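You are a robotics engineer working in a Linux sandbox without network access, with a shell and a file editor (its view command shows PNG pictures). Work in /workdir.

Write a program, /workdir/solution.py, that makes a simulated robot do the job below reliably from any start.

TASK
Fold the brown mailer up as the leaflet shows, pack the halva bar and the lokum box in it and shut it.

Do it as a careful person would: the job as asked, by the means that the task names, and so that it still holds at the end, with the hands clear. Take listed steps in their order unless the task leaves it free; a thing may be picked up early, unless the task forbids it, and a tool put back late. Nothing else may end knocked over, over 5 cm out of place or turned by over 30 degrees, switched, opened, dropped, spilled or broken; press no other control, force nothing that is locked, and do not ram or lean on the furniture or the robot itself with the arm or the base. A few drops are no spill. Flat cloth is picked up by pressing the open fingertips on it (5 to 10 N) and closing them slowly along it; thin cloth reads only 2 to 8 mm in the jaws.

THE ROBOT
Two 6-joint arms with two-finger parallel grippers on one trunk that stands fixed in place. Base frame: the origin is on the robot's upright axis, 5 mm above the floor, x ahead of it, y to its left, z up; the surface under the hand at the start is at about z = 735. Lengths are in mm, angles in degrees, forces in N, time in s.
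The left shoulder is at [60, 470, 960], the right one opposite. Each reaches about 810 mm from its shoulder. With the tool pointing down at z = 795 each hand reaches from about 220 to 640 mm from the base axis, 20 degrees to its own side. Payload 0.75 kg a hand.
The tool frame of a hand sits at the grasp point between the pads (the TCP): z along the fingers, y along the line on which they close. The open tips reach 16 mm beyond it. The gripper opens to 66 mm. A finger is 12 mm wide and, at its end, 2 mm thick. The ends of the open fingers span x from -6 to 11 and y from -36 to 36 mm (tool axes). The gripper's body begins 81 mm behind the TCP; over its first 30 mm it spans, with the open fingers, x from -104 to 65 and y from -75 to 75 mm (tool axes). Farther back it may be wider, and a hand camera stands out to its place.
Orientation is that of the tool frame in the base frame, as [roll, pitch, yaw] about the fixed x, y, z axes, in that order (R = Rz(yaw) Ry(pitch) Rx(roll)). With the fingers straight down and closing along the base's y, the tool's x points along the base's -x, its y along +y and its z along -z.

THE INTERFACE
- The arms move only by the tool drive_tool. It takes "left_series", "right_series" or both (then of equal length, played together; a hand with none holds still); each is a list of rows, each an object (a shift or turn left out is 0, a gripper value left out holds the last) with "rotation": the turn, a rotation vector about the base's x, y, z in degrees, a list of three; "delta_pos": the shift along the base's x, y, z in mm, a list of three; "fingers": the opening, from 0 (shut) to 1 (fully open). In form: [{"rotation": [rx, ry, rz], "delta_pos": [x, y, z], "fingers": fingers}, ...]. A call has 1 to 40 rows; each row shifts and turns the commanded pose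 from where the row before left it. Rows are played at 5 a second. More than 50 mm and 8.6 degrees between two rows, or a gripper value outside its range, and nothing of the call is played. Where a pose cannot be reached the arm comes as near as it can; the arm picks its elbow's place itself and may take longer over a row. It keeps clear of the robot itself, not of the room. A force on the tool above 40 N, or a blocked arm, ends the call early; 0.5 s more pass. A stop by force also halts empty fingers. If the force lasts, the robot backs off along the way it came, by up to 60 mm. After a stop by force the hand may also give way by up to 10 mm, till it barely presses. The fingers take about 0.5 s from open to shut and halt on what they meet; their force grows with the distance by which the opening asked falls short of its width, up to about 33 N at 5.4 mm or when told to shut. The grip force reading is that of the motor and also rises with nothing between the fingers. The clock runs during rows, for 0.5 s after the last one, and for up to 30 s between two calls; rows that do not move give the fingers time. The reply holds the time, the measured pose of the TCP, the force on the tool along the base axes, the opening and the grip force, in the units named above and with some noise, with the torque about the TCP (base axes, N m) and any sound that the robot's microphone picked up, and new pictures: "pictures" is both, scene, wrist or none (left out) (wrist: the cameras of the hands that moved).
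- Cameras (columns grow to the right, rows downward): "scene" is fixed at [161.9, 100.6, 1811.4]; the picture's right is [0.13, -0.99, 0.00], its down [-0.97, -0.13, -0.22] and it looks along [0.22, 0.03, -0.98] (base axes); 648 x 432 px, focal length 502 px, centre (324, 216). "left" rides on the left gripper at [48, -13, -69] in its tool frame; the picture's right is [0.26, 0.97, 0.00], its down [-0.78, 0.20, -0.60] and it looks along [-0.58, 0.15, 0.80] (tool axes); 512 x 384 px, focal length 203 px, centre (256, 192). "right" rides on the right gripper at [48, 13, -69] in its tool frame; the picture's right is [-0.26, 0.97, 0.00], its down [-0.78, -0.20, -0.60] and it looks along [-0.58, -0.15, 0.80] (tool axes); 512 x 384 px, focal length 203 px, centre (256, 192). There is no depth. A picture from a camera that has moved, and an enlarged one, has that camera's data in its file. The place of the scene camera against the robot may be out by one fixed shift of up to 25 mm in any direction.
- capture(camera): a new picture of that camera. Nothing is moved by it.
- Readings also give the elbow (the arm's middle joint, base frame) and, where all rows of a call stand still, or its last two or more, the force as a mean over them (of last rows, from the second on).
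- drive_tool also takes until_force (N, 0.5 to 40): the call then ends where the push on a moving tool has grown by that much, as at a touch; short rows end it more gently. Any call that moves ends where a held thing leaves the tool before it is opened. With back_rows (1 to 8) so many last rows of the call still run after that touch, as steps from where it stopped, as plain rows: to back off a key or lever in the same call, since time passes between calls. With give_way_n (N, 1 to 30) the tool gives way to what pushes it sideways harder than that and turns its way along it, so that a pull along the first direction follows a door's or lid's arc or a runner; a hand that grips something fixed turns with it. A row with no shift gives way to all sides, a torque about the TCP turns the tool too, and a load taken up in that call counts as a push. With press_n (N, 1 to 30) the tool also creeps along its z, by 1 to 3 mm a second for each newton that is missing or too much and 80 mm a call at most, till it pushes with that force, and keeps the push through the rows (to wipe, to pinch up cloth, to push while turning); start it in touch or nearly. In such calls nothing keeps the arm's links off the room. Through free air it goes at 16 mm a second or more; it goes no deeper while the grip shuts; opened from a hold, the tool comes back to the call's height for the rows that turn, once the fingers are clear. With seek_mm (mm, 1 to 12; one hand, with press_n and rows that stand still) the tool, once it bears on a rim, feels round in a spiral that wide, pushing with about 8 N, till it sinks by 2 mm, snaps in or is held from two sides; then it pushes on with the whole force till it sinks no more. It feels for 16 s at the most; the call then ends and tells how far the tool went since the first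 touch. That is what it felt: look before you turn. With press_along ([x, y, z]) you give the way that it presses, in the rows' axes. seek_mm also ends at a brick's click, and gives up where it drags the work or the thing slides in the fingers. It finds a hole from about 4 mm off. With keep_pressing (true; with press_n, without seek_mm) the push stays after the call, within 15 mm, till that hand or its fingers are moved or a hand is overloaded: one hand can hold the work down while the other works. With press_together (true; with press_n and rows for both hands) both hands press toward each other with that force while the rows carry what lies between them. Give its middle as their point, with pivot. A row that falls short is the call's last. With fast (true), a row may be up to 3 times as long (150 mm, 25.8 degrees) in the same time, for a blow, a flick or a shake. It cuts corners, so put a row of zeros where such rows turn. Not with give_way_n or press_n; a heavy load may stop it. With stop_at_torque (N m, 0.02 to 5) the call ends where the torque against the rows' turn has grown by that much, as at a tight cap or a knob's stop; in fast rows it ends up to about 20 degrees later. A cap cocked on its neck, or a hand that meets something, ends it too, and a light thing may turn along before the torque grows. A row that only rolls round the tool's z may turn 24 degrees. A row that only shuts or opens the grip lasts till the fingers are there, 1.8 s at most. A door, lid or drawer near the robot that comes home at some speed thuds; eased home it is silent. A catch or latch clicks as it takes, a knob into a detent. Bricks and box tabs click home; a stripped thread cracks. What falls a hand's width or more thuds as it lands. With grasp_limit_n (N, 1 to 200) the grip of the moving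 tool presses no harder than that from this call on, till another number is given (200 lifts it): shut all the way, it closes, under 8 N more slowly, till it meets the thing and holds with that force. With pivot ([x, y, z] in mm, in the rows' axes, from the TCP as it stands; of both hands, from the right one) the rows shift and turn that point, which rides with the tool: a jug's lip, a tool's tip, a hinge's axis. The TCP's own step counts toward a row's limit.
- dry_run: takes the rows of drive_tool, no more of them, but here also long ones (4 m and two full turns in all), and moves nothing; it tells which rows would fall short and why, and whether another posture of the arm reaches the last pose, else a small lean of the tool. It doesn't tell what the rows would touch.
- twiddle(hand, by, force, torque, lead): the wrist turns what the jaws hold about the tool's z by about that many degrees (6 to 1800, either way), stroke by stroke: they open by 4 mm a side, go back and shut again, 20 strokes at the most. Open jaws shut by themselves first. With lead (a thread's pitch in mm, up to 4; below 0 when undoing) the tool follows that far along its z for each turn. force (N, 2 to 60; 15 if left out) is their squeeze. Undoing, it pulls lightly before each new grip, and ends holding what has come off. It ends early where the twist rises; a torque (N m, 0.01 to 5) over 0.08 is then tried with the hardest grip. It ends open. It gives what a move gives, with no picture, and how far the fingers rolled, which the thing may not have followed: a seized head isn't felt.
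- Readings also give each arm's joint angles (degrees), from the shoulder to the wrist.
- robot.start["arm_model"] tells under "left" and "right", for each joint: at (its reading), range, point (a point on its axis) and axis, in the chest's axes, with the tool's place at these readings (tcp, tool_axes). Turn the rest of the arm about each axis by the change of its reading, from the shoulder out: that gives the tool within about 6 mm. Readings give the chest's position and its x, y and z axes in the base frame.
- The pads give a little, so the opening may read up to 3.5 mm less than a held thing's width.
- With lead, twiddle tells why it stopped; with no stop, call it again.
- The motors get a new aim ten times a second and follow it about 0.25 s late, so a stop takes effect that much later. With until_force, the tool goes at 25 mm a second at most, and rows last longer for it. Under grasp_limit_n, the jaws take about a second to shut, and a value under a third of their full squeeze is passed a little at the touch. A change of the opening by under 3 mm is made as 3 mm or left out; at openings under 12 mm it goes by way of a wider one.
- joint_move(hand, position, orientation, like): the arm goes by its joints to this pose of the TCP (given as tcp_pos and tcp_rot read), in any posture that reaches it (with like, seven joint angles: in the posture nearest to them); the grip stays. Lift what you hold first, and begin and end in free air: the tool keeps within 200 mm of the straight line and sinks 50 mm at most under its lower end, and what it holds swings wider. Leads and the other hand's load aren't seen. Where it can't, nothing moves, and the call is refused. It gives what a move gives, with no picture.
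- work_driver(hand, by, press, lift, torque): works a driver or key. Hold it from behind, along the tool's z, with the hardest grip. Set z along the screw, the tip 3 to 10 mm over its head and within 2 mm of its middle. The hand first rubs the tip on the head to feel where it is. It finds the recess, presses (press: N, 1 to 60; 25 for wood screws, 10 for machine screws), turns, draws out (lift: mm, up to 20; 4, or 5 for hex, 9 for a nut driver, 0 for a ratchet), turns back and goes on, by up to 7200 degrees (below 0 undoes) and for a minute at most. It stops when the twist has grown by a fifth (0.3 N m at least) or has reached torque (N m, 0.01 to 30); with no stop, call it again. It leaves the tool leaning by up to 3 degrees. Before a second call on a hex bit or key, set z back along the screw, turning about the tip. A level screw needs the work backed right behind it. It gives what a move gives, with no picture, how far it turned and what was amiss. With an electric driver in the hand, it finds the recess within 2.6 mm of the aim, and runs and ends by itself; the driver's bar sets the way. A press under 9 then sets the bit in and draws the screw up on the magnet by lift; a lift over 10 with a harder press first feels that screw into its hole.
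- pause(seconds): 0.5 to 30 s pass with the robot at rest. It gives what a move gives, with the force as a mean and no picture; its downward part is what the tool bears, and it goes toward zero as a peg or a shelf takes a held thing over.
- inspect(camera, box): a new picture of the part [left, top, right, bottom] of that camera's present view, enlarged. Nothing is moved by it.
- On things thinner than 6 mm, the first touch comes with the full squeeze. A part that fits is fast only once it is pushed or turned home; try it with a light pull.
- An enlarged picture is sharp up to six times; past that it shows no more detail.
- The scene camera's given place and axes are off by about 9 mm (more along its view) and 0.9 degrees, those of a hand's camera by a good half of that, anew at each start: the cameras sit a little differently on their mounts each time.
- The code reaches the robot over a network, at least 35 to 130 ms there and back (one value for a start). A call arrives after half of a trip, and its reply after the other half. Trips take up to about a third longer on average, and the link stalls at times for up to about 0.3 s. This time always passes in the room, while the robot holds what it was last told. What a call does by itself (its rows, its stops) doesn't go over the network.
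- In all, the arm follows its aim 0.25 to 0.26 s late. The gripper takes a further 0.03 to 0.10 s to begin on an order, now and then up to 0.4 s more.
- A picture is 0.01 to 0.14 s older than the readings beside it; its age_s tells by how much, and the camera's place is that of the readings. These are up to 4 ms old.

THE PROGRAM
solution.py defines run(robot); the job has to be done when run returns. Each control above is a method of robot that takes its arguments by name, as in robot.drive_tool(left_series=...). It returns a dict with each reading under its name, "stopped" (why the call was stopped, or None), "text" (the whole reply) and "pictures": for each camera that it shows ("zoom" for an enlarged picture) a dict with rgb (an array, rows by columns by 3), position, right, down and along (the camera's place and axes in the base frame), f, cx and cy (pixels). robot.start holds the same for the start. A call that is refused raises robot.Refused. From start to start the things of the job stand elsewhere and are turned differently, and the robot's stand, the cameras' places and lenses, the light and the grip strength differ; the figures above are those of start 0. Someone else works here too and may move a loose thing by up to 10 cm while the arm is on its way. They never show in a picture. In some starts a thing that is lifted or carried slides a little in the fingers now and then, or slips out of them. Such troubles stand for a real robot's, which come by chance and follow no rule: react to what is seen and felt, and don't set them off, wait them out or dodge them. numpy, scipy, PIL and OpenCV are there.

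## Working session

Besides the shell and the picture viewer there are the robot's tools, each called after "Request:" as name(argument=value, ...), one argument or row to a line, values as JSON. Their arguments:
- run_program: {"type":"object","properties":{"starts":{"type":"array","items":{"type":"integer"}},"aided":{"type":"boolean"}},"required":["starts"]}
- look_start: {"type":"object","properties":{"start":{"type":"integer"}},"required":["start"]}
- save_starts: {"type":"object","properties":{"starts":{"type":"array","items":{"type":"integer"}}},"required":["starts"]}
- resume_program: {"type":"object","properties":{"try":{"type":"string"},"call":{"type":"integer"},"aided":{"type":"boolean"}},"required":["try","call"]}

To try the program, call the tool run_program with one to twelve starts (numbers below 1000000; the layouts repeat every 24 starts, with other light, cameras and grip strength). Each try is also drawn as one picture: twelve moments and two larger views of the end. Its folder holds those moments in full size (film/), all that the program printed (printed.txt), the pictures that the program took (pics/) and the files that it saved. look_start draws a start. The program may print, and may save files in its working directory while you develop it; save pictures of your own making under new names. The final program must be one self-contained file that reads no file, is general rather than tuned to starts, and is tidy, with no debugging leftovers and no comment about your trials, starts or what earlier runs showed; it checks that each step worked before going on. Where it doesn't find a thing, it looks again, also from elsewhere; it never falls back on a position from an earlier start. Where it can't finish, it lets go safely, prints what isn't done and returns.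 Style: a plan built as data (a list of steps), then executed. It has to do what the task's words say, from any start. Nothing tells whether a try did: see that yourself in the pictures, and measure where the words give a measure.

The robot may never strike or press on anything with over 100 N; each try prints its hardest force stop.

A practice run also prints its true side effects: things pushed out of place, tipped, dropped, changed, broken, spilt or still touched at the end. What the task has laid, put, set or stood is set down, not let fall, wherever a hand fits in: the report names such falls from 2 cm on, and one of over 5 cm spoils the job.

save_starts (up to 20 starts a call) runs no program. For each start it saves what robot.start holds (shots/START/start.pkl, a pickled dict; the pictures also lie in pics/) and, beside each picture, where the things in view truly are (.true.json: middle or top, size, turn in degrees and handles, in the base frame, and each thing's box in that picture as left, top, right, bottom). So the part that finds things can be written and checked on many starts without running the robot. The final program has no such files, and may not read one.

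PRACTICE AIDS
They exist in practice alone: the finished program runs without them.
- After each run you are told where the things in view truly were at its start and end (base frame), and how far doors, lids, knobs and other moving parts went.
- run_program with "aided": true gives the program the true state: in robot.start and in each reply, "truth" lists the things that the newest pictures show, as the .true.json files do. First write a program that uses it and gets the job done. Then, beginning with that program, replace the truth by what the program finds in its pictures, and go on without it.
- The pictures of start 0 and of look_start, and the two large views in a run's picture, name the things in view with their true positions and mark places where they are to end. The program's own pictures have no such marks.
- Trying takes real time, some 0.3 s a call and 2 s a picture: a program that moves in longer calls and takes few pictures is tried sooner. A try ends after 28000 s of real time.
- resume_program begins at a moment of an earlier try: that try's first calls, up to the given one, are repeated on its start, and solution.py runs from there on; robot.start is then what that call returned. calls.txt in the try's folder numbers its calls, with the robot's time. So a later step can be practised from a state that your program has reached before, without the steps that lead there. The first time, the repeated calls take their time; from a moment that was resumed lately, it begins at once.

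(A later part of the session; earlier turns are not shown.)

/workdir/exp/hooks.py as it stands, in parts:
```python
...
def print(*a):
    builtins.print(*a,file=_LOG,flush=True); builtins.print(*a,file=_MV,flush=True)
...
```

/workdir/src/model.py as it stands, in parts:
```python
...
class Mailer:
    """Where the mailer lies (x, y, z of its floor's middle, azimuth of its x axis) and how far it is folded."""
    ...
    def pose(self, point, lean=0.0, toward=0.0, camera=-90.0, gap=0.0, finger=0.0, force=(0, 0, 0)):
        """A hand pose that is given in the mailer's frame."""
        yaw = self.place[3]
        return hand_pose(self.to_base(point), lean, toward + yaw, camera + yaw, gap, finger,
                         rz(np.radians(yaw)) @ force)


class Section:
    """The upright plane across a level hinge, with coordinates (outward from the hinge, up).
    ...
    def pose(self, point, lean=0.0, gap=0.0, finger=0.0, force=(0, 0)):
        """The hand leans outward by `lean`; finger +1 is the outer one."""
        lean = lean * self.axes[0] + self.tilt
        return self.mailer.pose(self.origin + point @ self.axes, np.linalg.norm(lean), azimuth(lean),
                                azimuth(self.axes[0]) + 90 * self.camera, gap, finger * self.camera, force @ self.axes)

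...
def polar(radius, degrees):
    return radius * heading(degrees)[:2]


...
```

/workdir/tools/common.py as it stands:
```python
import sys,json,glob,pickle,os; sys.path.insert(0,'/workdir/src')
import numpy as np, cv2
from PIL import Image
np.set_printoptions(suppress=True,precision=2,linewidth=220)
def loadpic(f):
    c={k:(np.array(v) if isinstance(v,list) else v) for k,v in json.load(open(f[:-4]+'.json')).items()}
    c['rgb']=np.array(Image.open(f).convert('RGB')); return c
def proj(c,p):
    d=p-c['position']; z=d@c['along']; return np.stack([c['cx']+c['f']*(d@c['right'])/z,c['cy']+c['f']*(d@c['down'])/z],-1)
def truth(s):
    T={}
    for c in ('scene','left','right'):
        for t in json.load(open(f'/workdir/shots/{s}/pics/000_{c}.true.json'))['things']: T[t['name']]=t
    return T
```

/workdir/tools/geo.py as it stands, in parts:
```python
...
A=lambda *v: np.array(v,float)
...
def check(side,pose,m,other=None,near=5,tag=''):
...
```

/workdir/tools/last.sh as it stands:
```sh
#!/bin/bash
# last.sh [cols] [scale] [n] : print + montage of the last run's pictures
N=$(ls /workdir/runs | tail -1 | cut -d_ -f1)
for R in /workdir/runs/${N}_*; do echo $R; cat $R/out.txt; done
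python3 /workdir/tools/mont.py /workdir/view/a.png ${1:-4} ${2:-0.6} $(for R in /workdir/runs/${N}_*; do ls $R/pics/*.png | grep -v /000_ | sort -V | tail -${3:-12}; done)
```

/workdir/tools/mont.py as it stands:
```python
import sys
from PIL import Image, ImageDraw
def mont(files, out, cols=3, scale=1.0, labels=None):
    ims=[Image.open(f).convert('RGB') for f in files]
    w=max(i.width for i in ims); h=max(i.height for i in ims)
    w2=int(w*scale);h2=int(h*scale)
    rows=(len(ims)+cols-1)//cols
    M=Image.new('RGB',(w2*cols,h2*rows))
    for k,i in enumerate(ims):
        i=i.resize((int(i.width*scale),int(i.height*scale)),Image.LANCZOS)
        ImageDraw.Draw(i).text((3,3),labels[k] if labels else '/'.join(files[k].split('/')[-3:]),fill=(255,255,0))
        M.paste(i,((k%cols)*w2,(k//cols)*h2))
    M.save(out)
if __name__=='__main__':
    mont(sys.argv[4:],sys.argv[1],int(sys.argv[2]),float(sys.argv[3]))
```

Request:
run_program(
  starts=[11,23,1,46,22],
  aided=true,
)

```text
start 11: the program ran to its end; ended at 134 s after 71 calls; force stops 0; side effects: none; picture: runs/036_start11/film.png
truly, at the start (base frame, mm): brown mailer middle [306.0, -120.0, 739.0], turned -116.0 degrees; halva bar middle [265.0, 288.0, 747.0], turned 59.0 degrees; brown mailer inside top [309.0, -122.0, 741.0], turned -116.0 degrees; lokum box middle [306.0, -413.0, 747.0], turned -10.0 degrees; brown mailer right back ear middle [332.0, -268.0, 739.0], turned to 0.0 degrees (shut 90.0, open 0.0); brown mailer right lid wing middle [418.0, -297.0, 739.0], turned to 0.0 degrees (shut 90.0, open 0.0); brown mailer right inner wall middle [219.0, -297.0, 739.0], turned to 0.0 degrees (shut 90.0, open 0.0); brown mailer right wall top middle [234.0,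 -267.0, 739.0], turned to 0.0 degrees (shut 90.0, open 0.0); brown mailer right outer wall middle [249.0, -236.0, 739.0], turned to -0.0 degrees (shut 90.0, open 0.0); brown mailer back wall middle [386.0, -160.0, 739.0], turned to -0.0 degrees (shut 90.0, open 0.0); brown mailer lid middle [465.0, -198.0, 739.0], turned to -0.0 degrees (shut 90.0, open 0.0); brown mailer right front ear middle [173.0, -190.0, 739.0], turned to -0.0 degrees (shut 90.0, open 0.0); brown mailer left front ear middle [280.0, 27.0, 739.0], turned to -0.0 degrees (shut 90.0, open 0.0); brown mailer tuck flap middle [541.0, -235.0, 739.0], turned to -0.0 degrees (shut 90.0, open 0.0); brown mailer left outer wall middle [362.0, -4.0, 739.0], turned to -0.0 degrees (shut 90.0, open 0.0); brown mailer left wall top middle [377.0, 26.0, 739.0], turned to 0.0 degrees (shut 90.0, open 0.0)
truly, at the end (base frame, mm): brown mailer middle [335.0, -57.0, 739.0], turned -140.0 degrees; halva bar middle [265.0, 288.0, 747.0], turned 59.0 degrees; brown mailer inside top [337.0, -60.0, 741.0], turned -140.0 degrees; lokum box middle [306.0, -413.0, 747.0], turned -10.0 degrees; brown mailer front wall middle [279.0, 8.0, 754.0], turned to 28.5 degrees (shut 90.0, open 0.0); brown mailer right front ear middle [187.0, -70.0, 753.0], turned to -0.8 degrees (shut 90.0, open 0.0); brown mailer left front ear middle [373.0, 86.0, 753.0], turned to -0.0 degrees (shut 90.0, open 0.0); brown mailer right outer wall middle [236.0, -140.0, 739.0], turned to 0.4 degrees (shut 90.0, open 0.0); brown mailer right wall top middle [210.0, -162.0, 740.0], turned to -0.1 degrees (shut 90.0, open 0.0); brown mailer left outer wall middle [433.0, 26.0, 739.0], turned to 0.1 degrees (shut 90.0, open 0.0); brown mailer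 back wall middle [392.0, -126.0, 739.0], turned to -0.2 degrees (shut 90.0, open 0.0); brown mailer right inner wall middle [184.0, -183.0, 740.0], turned to -0.0 degrees (shut 90.0, open 0.0); brown mailer left wall top middle [459.0, 48.0, 739.0], turned to 0.0 degrees (shut 90.0, open 0.0); brown mailer right back ear middle [299.0, -203.0, 739.0], turned to 0.0 degrees (shut 90.0, open 0.0); brown mailer left back ear middle [484.0, -47.0, 739.0], turned to 0.0 degrees (shut 90.0, open 0.0); brown mailer left inner wall middle [485.0, 69.0, 739.0], turned to -0.0 degrees (shut 90.0, open 0.0)
truly, parts that move: brown mailer right back ear turns from 90 (shut) to 0 (open) degrees: 0 at the start, 0 to 0 on the way, 0 at the end; brown mailer right lid wing turns from 90 (shut) to 0 (open) degrees: 0 at the start, 0 to 0 on the way, 0 at the end; brown mailer right inner wall turns from 90 (shut) to 0 (open) degrees: 0 at the start, 0 to 0 on the way, -0 at the end; brown mailer right wall top turns from 90 (shut) to 0 (open) degrees: 0 at the start, -0.1 to 0 on the way, -0.1 at the end; brown mailer right outer wall turns from 90 (shut) to 0 (open) degrees: -0 at the start, -0 to 0.4 on the way, 0.4 at the end; brown mailer back wall turns from 90 (shut) to 0 (open) degrees: -0 at the start, -0.2 to -0 on the way, -0.2 at the end; brown mailer lid turns from 90 (shut) to 0 (open) degrees: -0 at the start, -0 to -0 on the way, 0 at the end; brown mailer right front ear turns from 90 (shut) to 0 (open) degrees: -0 at the start, -9.4 to -0 on the way, -0.8 at the end

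start 23: the program ran to its end; ended at 118 s after 57 calls; force stops 0; side effects: none; picture: runs/036_start23/film.png
truly, at the start (base frame, mm): brown mailer middle [367.0, -173.0, 751.0], turned -121.0 degrees; halva bar middle [356.0, 205.0, 759.0], turned -138.0 degrees; brown mailer inside top [371.0, -175.0, 753.0], turned -121.0 degrees; lokum box middle [384.0, -544.0, 759.0], turned 95.0 degrees; brown mailer left front ear middle [356.0, -24.0, 751.0], turned to -0.0 degrees (shut 90.0, open 0.0); brown mailer front wall middle [291.0, -126.0, 751.0], turned to 0.0 degrees (shut 90.0, open 0.0); brown mailer left outer wall middle [435.0, -63.0, 751.0], turned to -0.0 degrees (shut 90.0, open 0.0); brown mailer left wall top middle [453.0, -34.0, 751.0], turned to 0.0 degrees (shut 90.0, open 0.0); brown mailer left inner wall middle [470.0, -6.0, 751.0], turned to 0.0 degrees (shut 90.0, open 0.0); brown mailer right wall top middle [282.0, -312.0, 751.0], turned to 0.0 degrees (shut 90.0, open 0.0); brown mailer right outer wall middle [300.0, -283.0, 751.0], turned to -0.0 degrees (shut 90.0, open 0.0); brown mailer right inner wall middle [265.0, -340.0, 751.0], turned to 0.0 degrees (shut 90.0, open 0.0); brown mailer right back ear middle [379.0, -322.0, 751.0], turned to 0.0 degrees (shut 90.0, open 0.0); brown mailer right front ear middle [229.0, -230.0, 751.0], turned to -0.0 degrees (shut 90.0, open 0.0); brown mailer left back ear middle [506.0, -116.0, 751.0], turned to 0.0 degrees (shut 90.0, open 0.0); brown mailer right lid wing middle [462.0, -360.0, 751.0], turned to 0.0 degrees (shut 90.0, open 0.0)
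truly, at the end (base frame, mm): brown mailer middle [324.0, -51.0, 751.0], turned -154.0 degrees; halva bar middle [356.0, 205.0, 759.0], turned -138.0 degrees; brown mailer inside top [325.0, -54.0, 753.0], turned -154.0 degrees; lokum box middle [384.0, -544.0, 759.0], turned 95.0 degrees; brown mailer front wall middle [284.0, 29.0, 753.0], turned to 3.5 degrees (shut 90.0, open 0.0); brown mailer right front ear middle [176.0, -26.0, 753.0], turned to -0.5 degrees (shut 90.0, open 0.0); brown mailer right outer wall middle [208.0, -108.0, 751.0], turned to 0.0 degrees (shut 90.0, open 0.0); brown mailer left front ear middle [393.0, 82.0, 753.0], turned to 0.0 degrees (shut 90.0, open 0.0); brown mailer right wall top middle [178.0, -123.0, 751.0], turned to 0.0 degrees (shut 90.0, open 0.0); brown mailer back wall middle [364.0, -131.0, 751.0], turned to -0.0 degrees (shut 90.0, open 0.0); brown mailer left outer wall middle [439.0, 7.0, 751.0], turned to 0.0 degrees (shut 90.0, open 0.0); brown mailer right inner wall middle [148.0, -138.0, 751.0], turned to 0.0 degrees (shut 90.0, open 0.0); brown mailer right back ear middle [254.0, -184.0, 751.0], turned to 0.0 degrees (shut 90.0, open 0.0); brown mailer left wall top middle [470.0, 22.0, 751.0], turned to -0.0 degrees (shut 90.0, open 0.0); brown mailer left back ear middle [471.0, -76.0, 751.0], turned to 0.0 degrees (shut 90.0, open 0.0); brown mailer left inner wall middle [499.0, 36.0, 751.0], turned to -0.0 degrees (shut 90.0, open 0.0)
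truly, parts that move: brown mailer left front ear turns from 90 (shut) to 0 (open) degrees: -0 at the start, -0 to -0 on the way, 0 at the end; brown mailer front wall turns from 90 (shut) to 0 (open) degrees: 0 at the start, 0 to 19.3 on the way, 3.5 at the end; brown mailer left outer wall turns from 90 (shut) to 0 (open) degrees: -0 at the start, -0 to -0 on the way, 0 at the end; brown mailer left wall top turns from 90 (shut) to 0 (open) degrees: 0 at the start, 0 to 0 on the way, -0 at the end; brown mailer left inner wall turns from 90 (shut) to 0 (open) degrees: 0 at the start, 0 to 0 on the way, -0 at the end; brown mailer right wall top turns from 90 (shut) to 0 (open) degrees: 0 at the start, 0 to 0 on the way, 0 at the end; brown mailer right outer wall turns from 90 (shut) to 0 (open) degrees: -0 at the start, -0 to -0 on the way, 0 at the end; brown mailer right inner wall turns from 90 (shut) to 0 (open) degrees: 0 at the start, 0 to 0 on the way, 0 at the end

start 1: the program ran to its end; ended at 130 s after 65 calls; force stops 1, the hardest at 40 N; side effects: sweet box front is still touched; sweet box right front ear is still touched; picture: runs/036_start1/film.png
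truly, at the start (base frame, mm): brown mailer middle [358.0, -83.0, 739.0], turned -125.0 degrees; halva bar middle [407.0, 285.0, 746.0], turned 101.0 degrees; brown mailer inside top [362.0, -86.0, 740.0], turned -125.0 degrees; lokum box middle [347.0, -527.0, 747.0], turned -129.0 degrees; brown mailer right back ear middle [362.0, -233.0, 739.0], turned to 0.0 degrees (shut 90.0, open 0.0); brown mailer left front ear middle [355.0, 67.0, 739.0], turned to -0.0 degrees (shut 90.0, open 0.0); brown mailer left outer wall middle [432.0, 23.0, 739.0], turned to -0.0 degrees (shut 90.0, open 0.0); brown mailer right outer wall middle [285.0, -189.0, 739.0], turned to -0.0 degrees (shut 90.0, open 0.0); brown mailer right wall top middle [266.0, -217.0, 739.0], turned to 0.0 degrees (shut 90.0, open 0.0); brown mailer front wall middle [285.0, -33.0, 739.0], turned to 0.0 degrees (shut 90.0, open 0.0); brown mailer right inner wall middle [247.0, -245.0, 739.0], turned to 0.0 degrees (shut 90.0, open 0.0); brown mailer left wall top middle [451.0, 51.0, 739.0], turned to 0.0 degrees (shut 90.0, open 0.0); brown mailer right lid wing middle [443.0, -275.0, 739.0], turned to 0.0 degrees (shut 90.0, open 0.0); brown mailer left inner wall middle [470.0, 78.0, 739.0], turned to 0.0 degrees (shut 90.0, open 0.0); brown mailer back wall middle [432.0, -134.0, 739.0], turned to -0.0 degrees (shut 90.0, open 0.0); brown mailer left back ear middle [500.0, -34.0, 739.0], turned to 0.0 degrees (shut 90.0, open 0.0)
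truly, at the end (base frame, mm): brown mailer middle [331.0, -46.0, 739.0], turned -152.0 degrees; halva bar middle [407.0, 285.0, 746.0], turned 101.0 degrees; brown mailer inside top [333.0, -50.0, 740.0], turned -152.0 degrees; lokum box middle [347.0, -527.0, 747.0], turned -129.0 degrees; brown mailer front wall middle [293.0, 27.0, 758.0], turned to 38.6 degrees (shut 90.0, open 0.0); brown mailer right front ear middle [186.0, -30.0, 756.0], turned to -3.7 degrees (shut 90.0, open 0.0); brown mailer right outer wall middle [217.0, -107.0, 739.0], turned to 0.1 degrees (shut 90.0, open 0.0); brown mailer left front ear middle [400.0, 83.0, 757.0], turned to 0.0 degrees (shut 90.0, open 0.0); brown mailer right wall top middle [188.0, -123.0, 739.0], turned to -0.0 degrees (shut 90.0, open 0.0); brown mailer back wall middle [373.0, -126.0, 739.0], turned to 0.0 degrees (shut 90.0, open 0.0); brown mailer left outer wall middle [445.0, 14.0, 739.0], turned to 0.0 degrees (shut 90.0, open 0.0); brown mailer right inner wall middle [158.0, -138.0, 739.0], turned to -0.0 degrees (shut 90.0, open 0.0); brown mailer right back ear middle [266.0, -181.0, 739.0], turned to 0.3 degrees (shut 90.0, open 0.0); brown mailer left wall top middle [475.0, 30.0, 739.0], turned to -0.0 degrees (shut 90.0, open 0.0); brown mailer left back ear middle [480.0, -67.0, 739.0], turned to 0.0 degrees (shut 90.0, open 0.0); brown mailer left inner wall middle [505.0, 46.0, 739.0], turned to -0.0 degrees (shut 90.0, open 0.0)
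truly, parts that move: brown mailer right back ear turns from 90 (shut) to 0 (open) degrees: 0 at the start, 0 to 0.3 on the way, 0.3 at the end; brown mailer left front ear turns from 90 (shut) to 0 (open) degrees: -0 at the start, -0 to -0 on the way, 0 at the end; brown mailer left outer wall turns from 90 (shut) to 0 (open) degrees: -0 at the start, -0 to 0.1 on the way, 0 at the end; brown mailer right outer wall turns from 90 (shut) to 0 (open) degrees: -0 at the start, -0 to 0.1 on the way, 0.1 at the end; brown mailer right wall top turns from 90 (shut) to 0 (open) degrees: 0 at the start, 0 to 0 on the way, -0 at the end; brown mailer front wall turns from 90 (shut) to 0 (open) degrees: 0 at the start, 0 to 38.6 on the way, 38.6 at the end; brown mailer right inner wall turns from 90 (shut) to 0 (open) degrees: 0 at the start, 0 to 0 on the way, -0 at the end; brown mailer left wall top turns from 90 (shut) to 0 (open) degrees: 0 at the start, 0 to 0 on the way, -0 at the end

start 46: the program ran to its end; ended at 190 s after 96 calls; force stops 0; side effects: none; picture: runs/036_start46/film.png
truly, at the start (base frame, mm): brown mailer middle [330.0, -123.0, 750.0], turned -112.0 degrees; halva bar middle [325.0, 365.0, 758.0], turned 23.0 degrees; brown mailer inside top [333.0, -125.0, 752.0], turned -112.0 degrees; lokum box middle [337.0, -503.0, 758.0], turned -94.0 degrees; brown mailer left front ear middle [294.0, 22.0, 750.0], turned to -0.0 degrees (shut 90.0, open 0.0); brown mailer left outer wall middle [378.0, -4.0, 750.0], turned to -0.0 degrees (shut 90.0, open 0.0); brown mailer left wall top middle [391.0, 28.0, 750.0], turned to 0.0 degrees (shut 90.0, open 0.0); brown mailer front wall middle [247.0, -89.0, 750.0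], turned to 0.0 degrees (shut 90.0, open 0.0); brown mailer left inner wall middle [404.0, 59.0, 750.0], turned to 0.0 degrees (shut 90.0, open 0.0); brown mailer right back ear middle [365.0, -269.0, 750.0], turned to 0.0 degrees (shut 90.0, open 0.0); brown mailer right lid wing middle [453.0, -292.0, 750.0], turned to 0.0 degrees (shut 90.0, open 0.0); brown mailer right inner wall middle [255.0, -305.0, 750.0], turned to 0.0 degrees (shut 90.0, open 0.0); brown mailer right wall top middle [268.0, -274.0, 750.0], turned to 0.0 degrees (shut 90.0, open 0.0); brown mailer right outer wall middle [281.0, -242.0, 750.0], turned to -0.0 degrees (shut 90.0, open 0.0); brown mailer left back ear middle [457.0, -44.0, 750.0], turned to 0.0 degrees (shut 90.0, open 0.0); brown mailer back wall middle [413.0, -157.0, 750.0], turned to -0.0 degrees (shut 90.0, open 0.0)
truly, at the end (base frame, mm): brown mailer middle [329.0, -64.0, 751.0], turned -152.0 degrees; halva bar middle [325.0, 365.0, 758.0], turned 23.0 degrees; brown mailer inside top [331.0, -68.0, 752.0], turned -152.0 degrees; lokum box middle [337.0, -503.0, 758.0], turned -94.0 degrees; brown mailer front wall middle [287.0, 14.0, 754.0], turned to 6.1 degrees (shut 90.0, open 0.0); brown mailer right front ear middle [181.0, -44.0, 753.0], turned to -0.4 degrees (shut 90.0, open 0.0); brown mailer right outer wall middle [215.0, -125.0, 751.0], turned to 0.0 degrees (shut 90.0, open 0.0); brown mailer left front ear middle [394.0, 71.0, 754.0], turned to -0.0 degrees (shut 90.0, open 0.0); brown mailer right wall top middle [186.0, -142.0, 751.0], turned to -0.0 degrees (shut 90.0, open 0.0); brown mailer left outer wall middle [442.0, -3.0, 751.0], turned to 0.2 degrees (shut 90.0, open 0.0); brown mailer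 back wall middle [372.0, -143.0, 751.0], turned to 0.0 degrees (shut 90.0, open 0.0); brown mailer right inner wall middle [156.0, -157.0, 751.0], turned to -0.0 degrees (shut 90.0, open 0.0); brown mailer right back ear middle [264.0, -199.0, 751.0], turned to 0.0 degrees (shut 90.0, open 0.0); brown mailer left wall top middle [472.0, 13.0, 751.0], turned to -0.0 degrees (shut 90.0, open 0.0); brown mailer left back ear middle [477.0, -84.0, 751.0], turned to 0.0 degrees (shut 90.0, open 0.0); brown mailer left inner wall middle [502.0, 29.0, 751.0], turned to -0.0 degrees (shut 90.0, open 0.0)
truly, parts that move: brown mailer left front ear turns from 90 (shut) to 0 (open) degrees: -0 at the start, -0 to -0 on the way, -0 at the end; brown mailer left outer wall turns from 90 (shut) to 0 (open) degrees: -0 at the start, -0 to 0.3 on the way, 0.2 at the end; brown mailer left wall top turns from 90 (shut) to 0 (open) degrees: 0 at the start, 0 to 0 on the way, -0 at the end; brown mailer front wall turns from 90 (shut) to 0 (open) degrees: 0 at the start, 0 to 23.1 on the way, 6.1 at the end; brown mailer left inner wall turns from 90 (shut) to 0 (open) degrees: 0 at the start, 0 to 0 on the way, -0 at the end; brown mailer right back ear turns from 90 (shut) to 0 (open) degrees: 0 at the start, 0 to 0 on the way, 0 at the end; brown mailer right lid wing turns from 90 (shut) to 0 (open) degrees: 0 at the start, 0 to 0 on the way, 0 at the end; brown mailer right inner wall turns from 90 (shut) to 0 (open) degrees: 0 at the start, 0 to 0 on the way, -0 at the end

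start 22: the program ran to its end; ended at 154 s after 77 calls; force stops 0; side effects: none; picture: runs/036_start22/film.png
truly, at the start (base frame, mm): brown mailer middle [330.0, -123.0, 743.0], turned -112.0 degrees; halva bar middle [325.0, 365.0, 750.0], turned 23.0 degrees; brown mailer inside top [333.0, -125.0, 744.0], turned -112.0 degrees; lokum box middle [337.0, -503.0, 751.0], turned -94.0 degrees; brown mailer left outer wall middle [378.0, -4.0, 743.0], turned to -0.0 degrees (shut 90.0, open 0.0); brown mailer left wall top middle [391.0, 28.0, 743.0], turned to 0.0 degrees (shut 90.0, open 0.0); brown mailer left front ear middle [294.0, 22.0, 743.0], turned to -0.0 degrees (shut 90.0, open 0.0); brown mailer left inner wall middle [404.0, 59.0, 743.0], turned to 0.0 degrees (shut 90.0, open 0.0); brown mailer right lid wing middle [453.0, -292.0, 743.0], turned to 0.0 degrees (shut 90.0, open 0.0); brown mailer right back ear middle [365.0, -269.0, 743.0], turned to 0.0 degrees (shut 90.0, open 0.0); brown mailer left back ear middle [457.0, -44.0, 743.0], turned to 0.0 degrees (shut 90.0, open 0.0); brown mailer right outer wall middle [281.0, -242.0, 743.0], turned to -0.0 degrees (shut 90.0, open 0.0); brown mailer right wall top middle [268.0, -274.0, 743.0], turned to 0.0 degrees (shut 90.0, open 0.0); brown mailer lid middle [494.0, -190.0, 743.0], turned to -0.0 degrees (shut 90.0, open 0.0); brown mailer front wall middle [247.0, -89.0, 743.0], turned to 0.0 degrees (shut 90.0, open 0.0); brown mailer back wall middle [413.0, -157.0, 743.0], turned to -0.0 degrees (shut 90.0, open 0.0)
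truly, at the end (base frame, mm): brown mailer middle [332.0, -72.0, 743.0], turned -149.0 degrees; halva bar middle [325.0, 365.0, 750.0], turned 23.0 degrees; brown mailer inside top [334.0, -75.0, 744.0], turned -149.0 degrees; lokum box middle [337.0, -503.0, 751.0], turned -94.0 degrees; brown mailer front wall middle [286.0, 4.0, 749.0], turned to 11.6 degrees (shut 90.0, open 0.0); brown mailer right front ear middle [183.0, -60.0, 748.0], turned to -0.8 degrees (shut 90.0, open 0.0); brown mailer right outer wall middle [222.0, -139.0, 743.0], turned to 0.0 degrees (shut 90.0, open 0.0); brown mailer left front ear middle [390.0, 66.0, 749.0], turned to 0.0 degrees (shut 90.0, open 0.0); brown mailer right wall top middle [193.0, -157.0, 743.0], turned to -0.0 degrees (shut 90.0, open 0.0); brown mailer back wall middle [379.0, -148.0, 743.0], turned to -0.0 degrees (shut 90.0, open 0.0); brown mailer left outer wall middle [442.0, -4.0, 743.0], turned to 0.1 degrees (shut 90.0, open 0.0); brown mailer right inner wall middle [165.0, -174.0, 743.0], turned to -0.0 degrees (shut 90.0, open 0.0); brown mailer right back ear middle [275.0, -210.0, 743.0], turned to 0.0 degrees (shut 90.0, open 0.0); brown mailer left wall top middle [471.0, 13.0, 743.0], turned to 0.0 degrees (shut 90.0, open 0.0); brown mailer left back ear middle [482.0, -84.0, 743.0], turned to 0.0 degrees (shut 90.0, open 0.0); brown mailer left inner wall middle [500.0, 31.0, 743.0], turned to 0.0 degrees (shut 90.0, open 0.0)
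truly, parts that move: brown mailer left outer wall turns from 90 (shut) to 0 (open) degrees: -0 at the start, -0 to 0.1 on the way, 0.1 at the end; brown mailer left wall top turns from 90 (shut) to 0 (open) degrees: 0 at the start, 0 to 0 on the way, 0 at the end; brown mailer left front ear turns from 90 (shut) to 0 (open) degrees: -0 at the start, -0 to -0 on the way, 0 at the end; brown mailer left inner wall turns from 90 (shut) to 0 (open) degrees: 0 at the start, 0 to 0 on the way, 0 at the end; brown mailer right lid wing turns from 90 (shut) to 0 (open) degrees: 0 at the start, 0 to 0 on the way, -0 at the end; brown mailer right back ear turns from 90 (shut) to 0 (open) degrees: 0 at the start, 0 to 0 on the way, 0 at the end; brown mailer left back ear turns from 90 (shut) to 0 (open) degrees: 0 at the start, 0 to 0 on the way, 0 at the end; brown mailer right outer wall turns from 90 (shut) to 0 (open) degrees: -0 at the start, -0 to 0.1 on the way, 0 at the end
```

```bash
cd /workdir && tools/last.sh 5 0.5 1
```

```text
/workdir/runs/036_start1
== 0 find the mailer (call 1, 0.0 s)
0.79 3.2879127303586464
== 1 turn the blank (call 33, 62.2 s)
[ 354.2  -83.8  739.9 -124.3]
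[ 326.7  -48.6  739.9 -152.1]
== 2 probe (call 39, 80.8 s)
to -40 [57.4, 57.4, 57.4, 57.4, 57.4, 57.4, 47.5]
54   TRUE free [ 331.  -47.  739. -152.]  front=10 RfEa=-1
   ! 64 ['stopped in row 2 (right hand): the force on the tool passed its limit at 40 N (the readings are from after the stop); the commanded pose is now the measured one']
FAILED Trouble('stopped in row 2 (right hand): the force on the tool passed its limit at 40 N (the readings are from after the stop); the commanded pose is now the measured one')
65   TRUE fail [ 331.  -46.  739. -152.]  front=39 RfEa=-4
end 65 130.3
/workdir/runs/036_start11
== 0 find the mailer (call 1, 0.0 s)
0.78 5.354402540131166
== 1 turn the blank (call 33, 59.0 s)
[ 304.2 -122.   740.6 -116.6]
[ 318.8  -56.1  740.6 -151.6]
== 2 probe (call 39, 77.3 s)
to -40 [61.5, 61.2, 60.9, 60.6, 57.6, 57.6, 48.0]
54   TRUE free [ 320.  -58.  739. -151.]  front=10 RfEa=-1
to -50 [54.9, 54.9, 54.9, 54.9, 54.9, 55.2, 55.5, 55.5]
71   TRUE free [ 335.  -57.  739. -140.]  front=28 RfEa=-1
end 71 133.6
/workdir/runs/036_start22
== 0 find the mailer (call 1, 0.0 s)
0.84 4.291774524274476
== 1 turn the blank (call 33, 61.8 s)
[ 325.  -123.1  744.3 -112.5]
[ 321.6  -56.3  744.3 -150.9]
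== 2 probe (call 39, 80.5 s)
to -25 [65.4, 65.1, 64.7, 64.4, 48.4]
52   TRUE free [ 329.  -63.  743. -150.]  front=5
to -32 [64.4, 64.0, 63.7, 58.0, 58.0, 51.5]
65   TRUE free [ 332.  -70.  743. -149.]  front=8 RfEa=-1
   ! 76 ['stopped in row 2 (right hand): the held thing left the tool; the commanded pose is now the measured one']
FAILED Trouble('stopped in row 2 (right hand): the held thing left the tool; the commanded pose is now the measured one')
77   TRUE fail [ 332.  -72.  743. -149.]  front=12 RfEa=-1
end 77 154.2
/workdir/runs/036_start23
== 0 find the mailer (call 1, 0.0 s)
0.65 5.449879280810885
== 1 turn the blank (call 33, 61.7 s)
[ 363.7 -172.1  750.9 -121.2]
[ 323.   -57.5  750.9 -151.3]
[ 320.2  -51.5  750.9 -153.3]
== 2 probe (call 46, 96.6 s)
   ! 56 ['stopped in row 2 (right hand): the held thing left the tool; the commanded pose is now the measured one']
FAILED Trouble('stopped in row 2 (right hand): the held thing left the tool; the commanded pose is now the measured one')
57   TRUE fail [ 324.  -51.  751. -154.]  front=4 RfEa=-0
end 57 117.9
/workdir/runs/036_start46
== 0 find the mailer (call 1, 0.0 s)
0.84 4.534844370873552
== 1 turn the blank (call 33, 59.3 s)
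[ 325.2 -122.8  752.1 -112.4]
[ 323.7  -60.8  752.1 -148.7]
[ 319.3  -51.8  752.1 -153.2]
== 2 probe (call 44, 90.8 s)
to -25 [65.3, 64.9, 64.6, 64.3, 49.0]
59   TRUE free [ 325.  -56.  751. -153.]  front=5
to -25 [64.6, 64.3, 63.9, 63.9, 49.6]
72   TRUE free [ 327.  -59.  751. -153.]  front=6
to -25 [63.2, 62.6, 62.6, 62.6, 48.3]
84   TRUE free [ 327.  -61.  751. -152.]  front=7
to -25 [60.9, 60.5, 60.5, 60.9, 51.0]
96   TRUE free [ 329.  -64.  751. -152.]  front=6
end 96 190.2
```

```bash
cd /workdir && ls runs/036_start1/film; python3 -c "
from PIL import Image
print(Image.open('runs/036_start1/film.png').size)"
```

```text
00_0s.png
01_7s.png
02_20s.png
03_30s.png
04_43s.png
05_56s.png
06_69s.png
07_86s.png
08_97s.png
09_103s.png
10_118s.png
11_130s.png
(1280, 1000)
```

View /workdir/runs/036_start1/film.png

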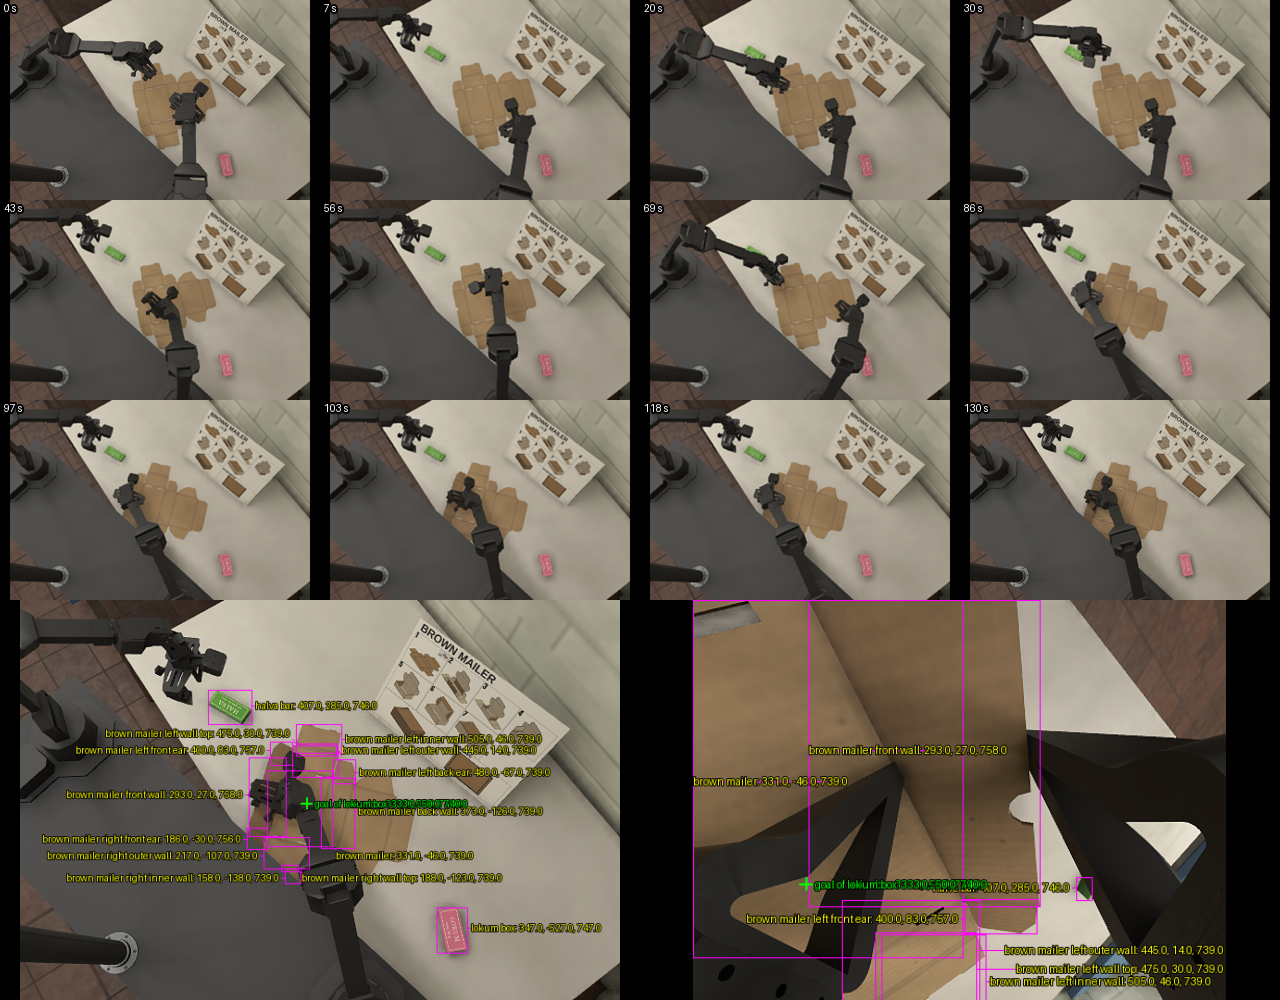

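```bash
cd /workdir
cat > /tmp/deck.py <<'EOF'
import sys; sys.path.insert(0,'/workdir/tools')
from common import *
ims=[]
for s in (1,22):
    c=loadpic(f'/workdir/shots/{s}/pics/000_scene.png'); print(c['position'])
    for z in (800,):
        X,Y=np.meshgrid(np.arange(400,0,-1.),np.arange(600,-600,-1.),indexing='ij')
        p=proj(c,np.stack([X,Y,0*X+z],-1)).astype(np.float32)
        im=cv2.remap(c['rgb'],p[...,0]-.5,p[...,1]-.5,cv2.INTER_CUBIC); im=(255*(im/255.)**.6).astype(np.uint8)
        for x in (100,150,200,250): im[400-x,::3]=(255,0,0)
        for y in range(-500,600,100): im[::3,600-y]=(255,0,0)
        ims.append(im)
Image.fromarray(np.vstack(ims)).save('/workdir/view/a.png')
EOF
python3 /tmp/deck.py; python3 tools/mont.py view/b.png 4 0.6 $(ls runs/036_start1/pics/0[0-3]*_{left,right}.png | grep -v /000_ | head -12)
```

```text
[  54.7 -348.1 2114.3]
[ 188.3  -60.2 1840.8]
```

View /workdir/view/a.png

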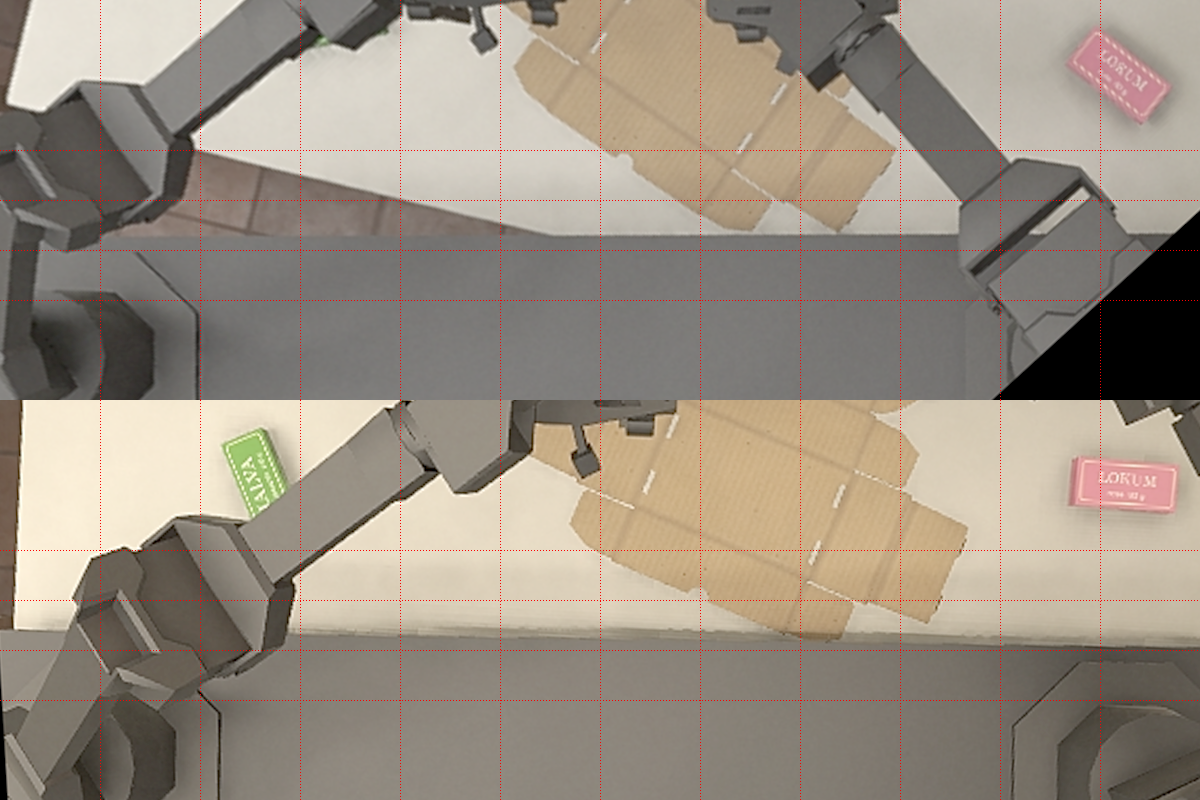

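View /workdir/view/b.png

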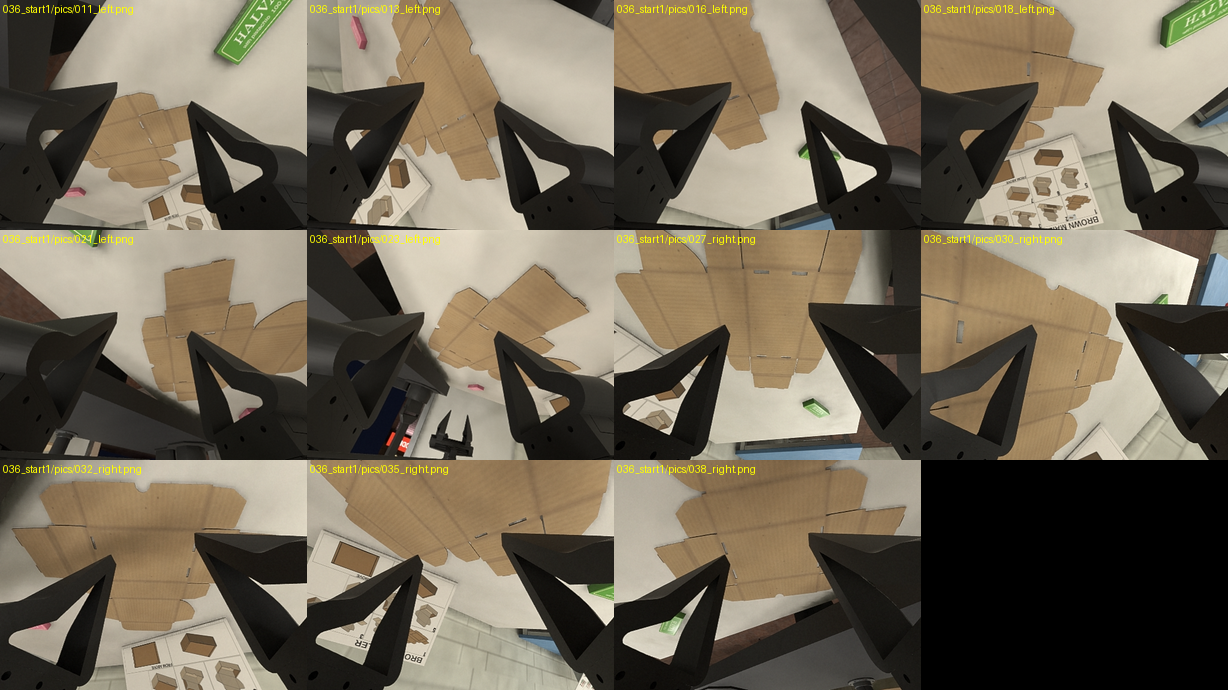

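```bash
cd /workdir
cat > /tmp/g1.py <<'EOF'
import sys; sys.path.insert(0,'/workdir/tools')
from geo import *
m=Mailer((352,-15,742,-160))
S=Section(m,'front',1,35)
for l in (6,-50): check('right',S.pose(A(-4,2),l,64,-1),m,tag=f'pinchF{l}',near=-2)
S=Section(m,'flap',-1,35)
for l in (6,-50): check('right',S.pose(A(-9,2),l,64,-1),m,tag=f'pinchFl{l}',near=-2)
for cam in (1,):
  for pl,a in (((352,-15,742,-160),36),((345,100,742,-168),90),((345,160,742,-168),148),((345,-30,742,-168),82)):
    m=Mailer(pl,{'front':a}); L=Section(m,'front',cam,35).pose(polar(40,a),90-a,3); check('left',L,m,tag=f'F{a}',near=3)
for t,b in ((0,32),(30,10),(60,0),(95,0)):
    m.angles.update(back=t,flap=b); S=Section(m,'back',-1,35)
    check('right',S.pose(polar(175.5,t)+polar(20,t+b),90-t-b,3),m,L,tag=f'B{t}',near=3)
for t,lean,a in ((60,74,82),(80,60,82),(100,50,70),(120,40,50),(135,30,38),(150,20,33)):
    m.angles.update(back=t,flap=10,front=a); L=Section(m,'front',1,35).pose(polar(40,a),90-a,3)
    check('right',S.pose(polar(52,t)+polar(4,t-90),lean),m,L,tag=f'O{t}',near=3); check('left',L,m,near=3)
EOF
python3 /tmp/g1.py
```

```text
pinchF6 r q [68, 67, 37, -4, 81, 48] LIMIT str591 minX217 f+/front -2
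pinchF-50 r q [51, 46, 91, 77, 43, -29]  str467 minX251 
pinchFl6 r q [27, 31, 108, 9, 40, 0]  str401 minX342 
pinchFl-50 r q [52, 47, 89, -41, 80, 53]  str471 minX305 
F36 l q [55, 33, 130, -20, -38, 97]  str307 minX186 f+/front -0; f-/front 0
F90 l q [53, 25, 108, 0, 46, 65]  str402 minX237 f+/front 0; f-/front -0
F148 l q [59, 64, 57, -18, 114, 72] LIMIT str558 minX259 f+/front -0; f-/front -0
F82 l q [61, 37, 87, 3, 48, 71]  str477 minX233 f+/front 0; f-/front -0
B0 r q [1, 41, 119, 68, 64, -68]  str356 minX314 f+/flap -0; f-/flap -0; rail/table -3
B30 r q [9, 20, 123, 61, 61, -47]  str340 minX307 f+/flap -0; f-/flap 0
B60 r q [29, 7, 113, 35, 55, -2]  str381 minX286 f+/flap 0; f-/flap -0
B95 r q [58, 27, 72, -4, 84, 46]  str522 minX251 f+/flap -0; f-/flap 0; rail/OTHER body 19
O60 r q [25, 45, 117, 97, 71, -72]  str365 minX284 f+/back 1; f+/lid 3; f-/back 1; rail/table -4
 l q [61, 37, 87, 3, 48, 71]  str477 minX233 f+/front 0; f-/front -0
O80 r q [30, 36, 118, 92, 55, -59]  str361 minX277 f+/back 1; f-/back 2
 l q [61, 37, 87, 3, 48, 71]  str477 minX233 f+/front 0; f-/front -0
O100 r q [36, 31, 116, 83, 45, -45]  str372 minX271 f+/back 1; f-/back 2
 l q [58, 31, 102, 14, 29, 60]  str427 minX226 f+/front 0; f-/front -0
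O120 r q [42, 30, 111, 68, 37, -26]  str391 minX264 f+/back 1; f-/back 2
 l q [54, 29, 119, -69, -16, 140]  str355 minX217 f+/front 0; f-/front -0
O135 r q [47, 31, 105, 46, 34, -2]  str414 minX259 f+/back 1; f-/back 2
 l q [52, 33, 126, -39, -34, 107]  str327 minX212 f+/front 0; f-/front 0
O150 r q [52, 34, 98, 26, 38, 21]  str440 minX254 f+/back 2; f-/back 2
 l q [51, 36, 128, -35, -43, 101]  str319 minX210 f+/front -0; f-/front -0
```

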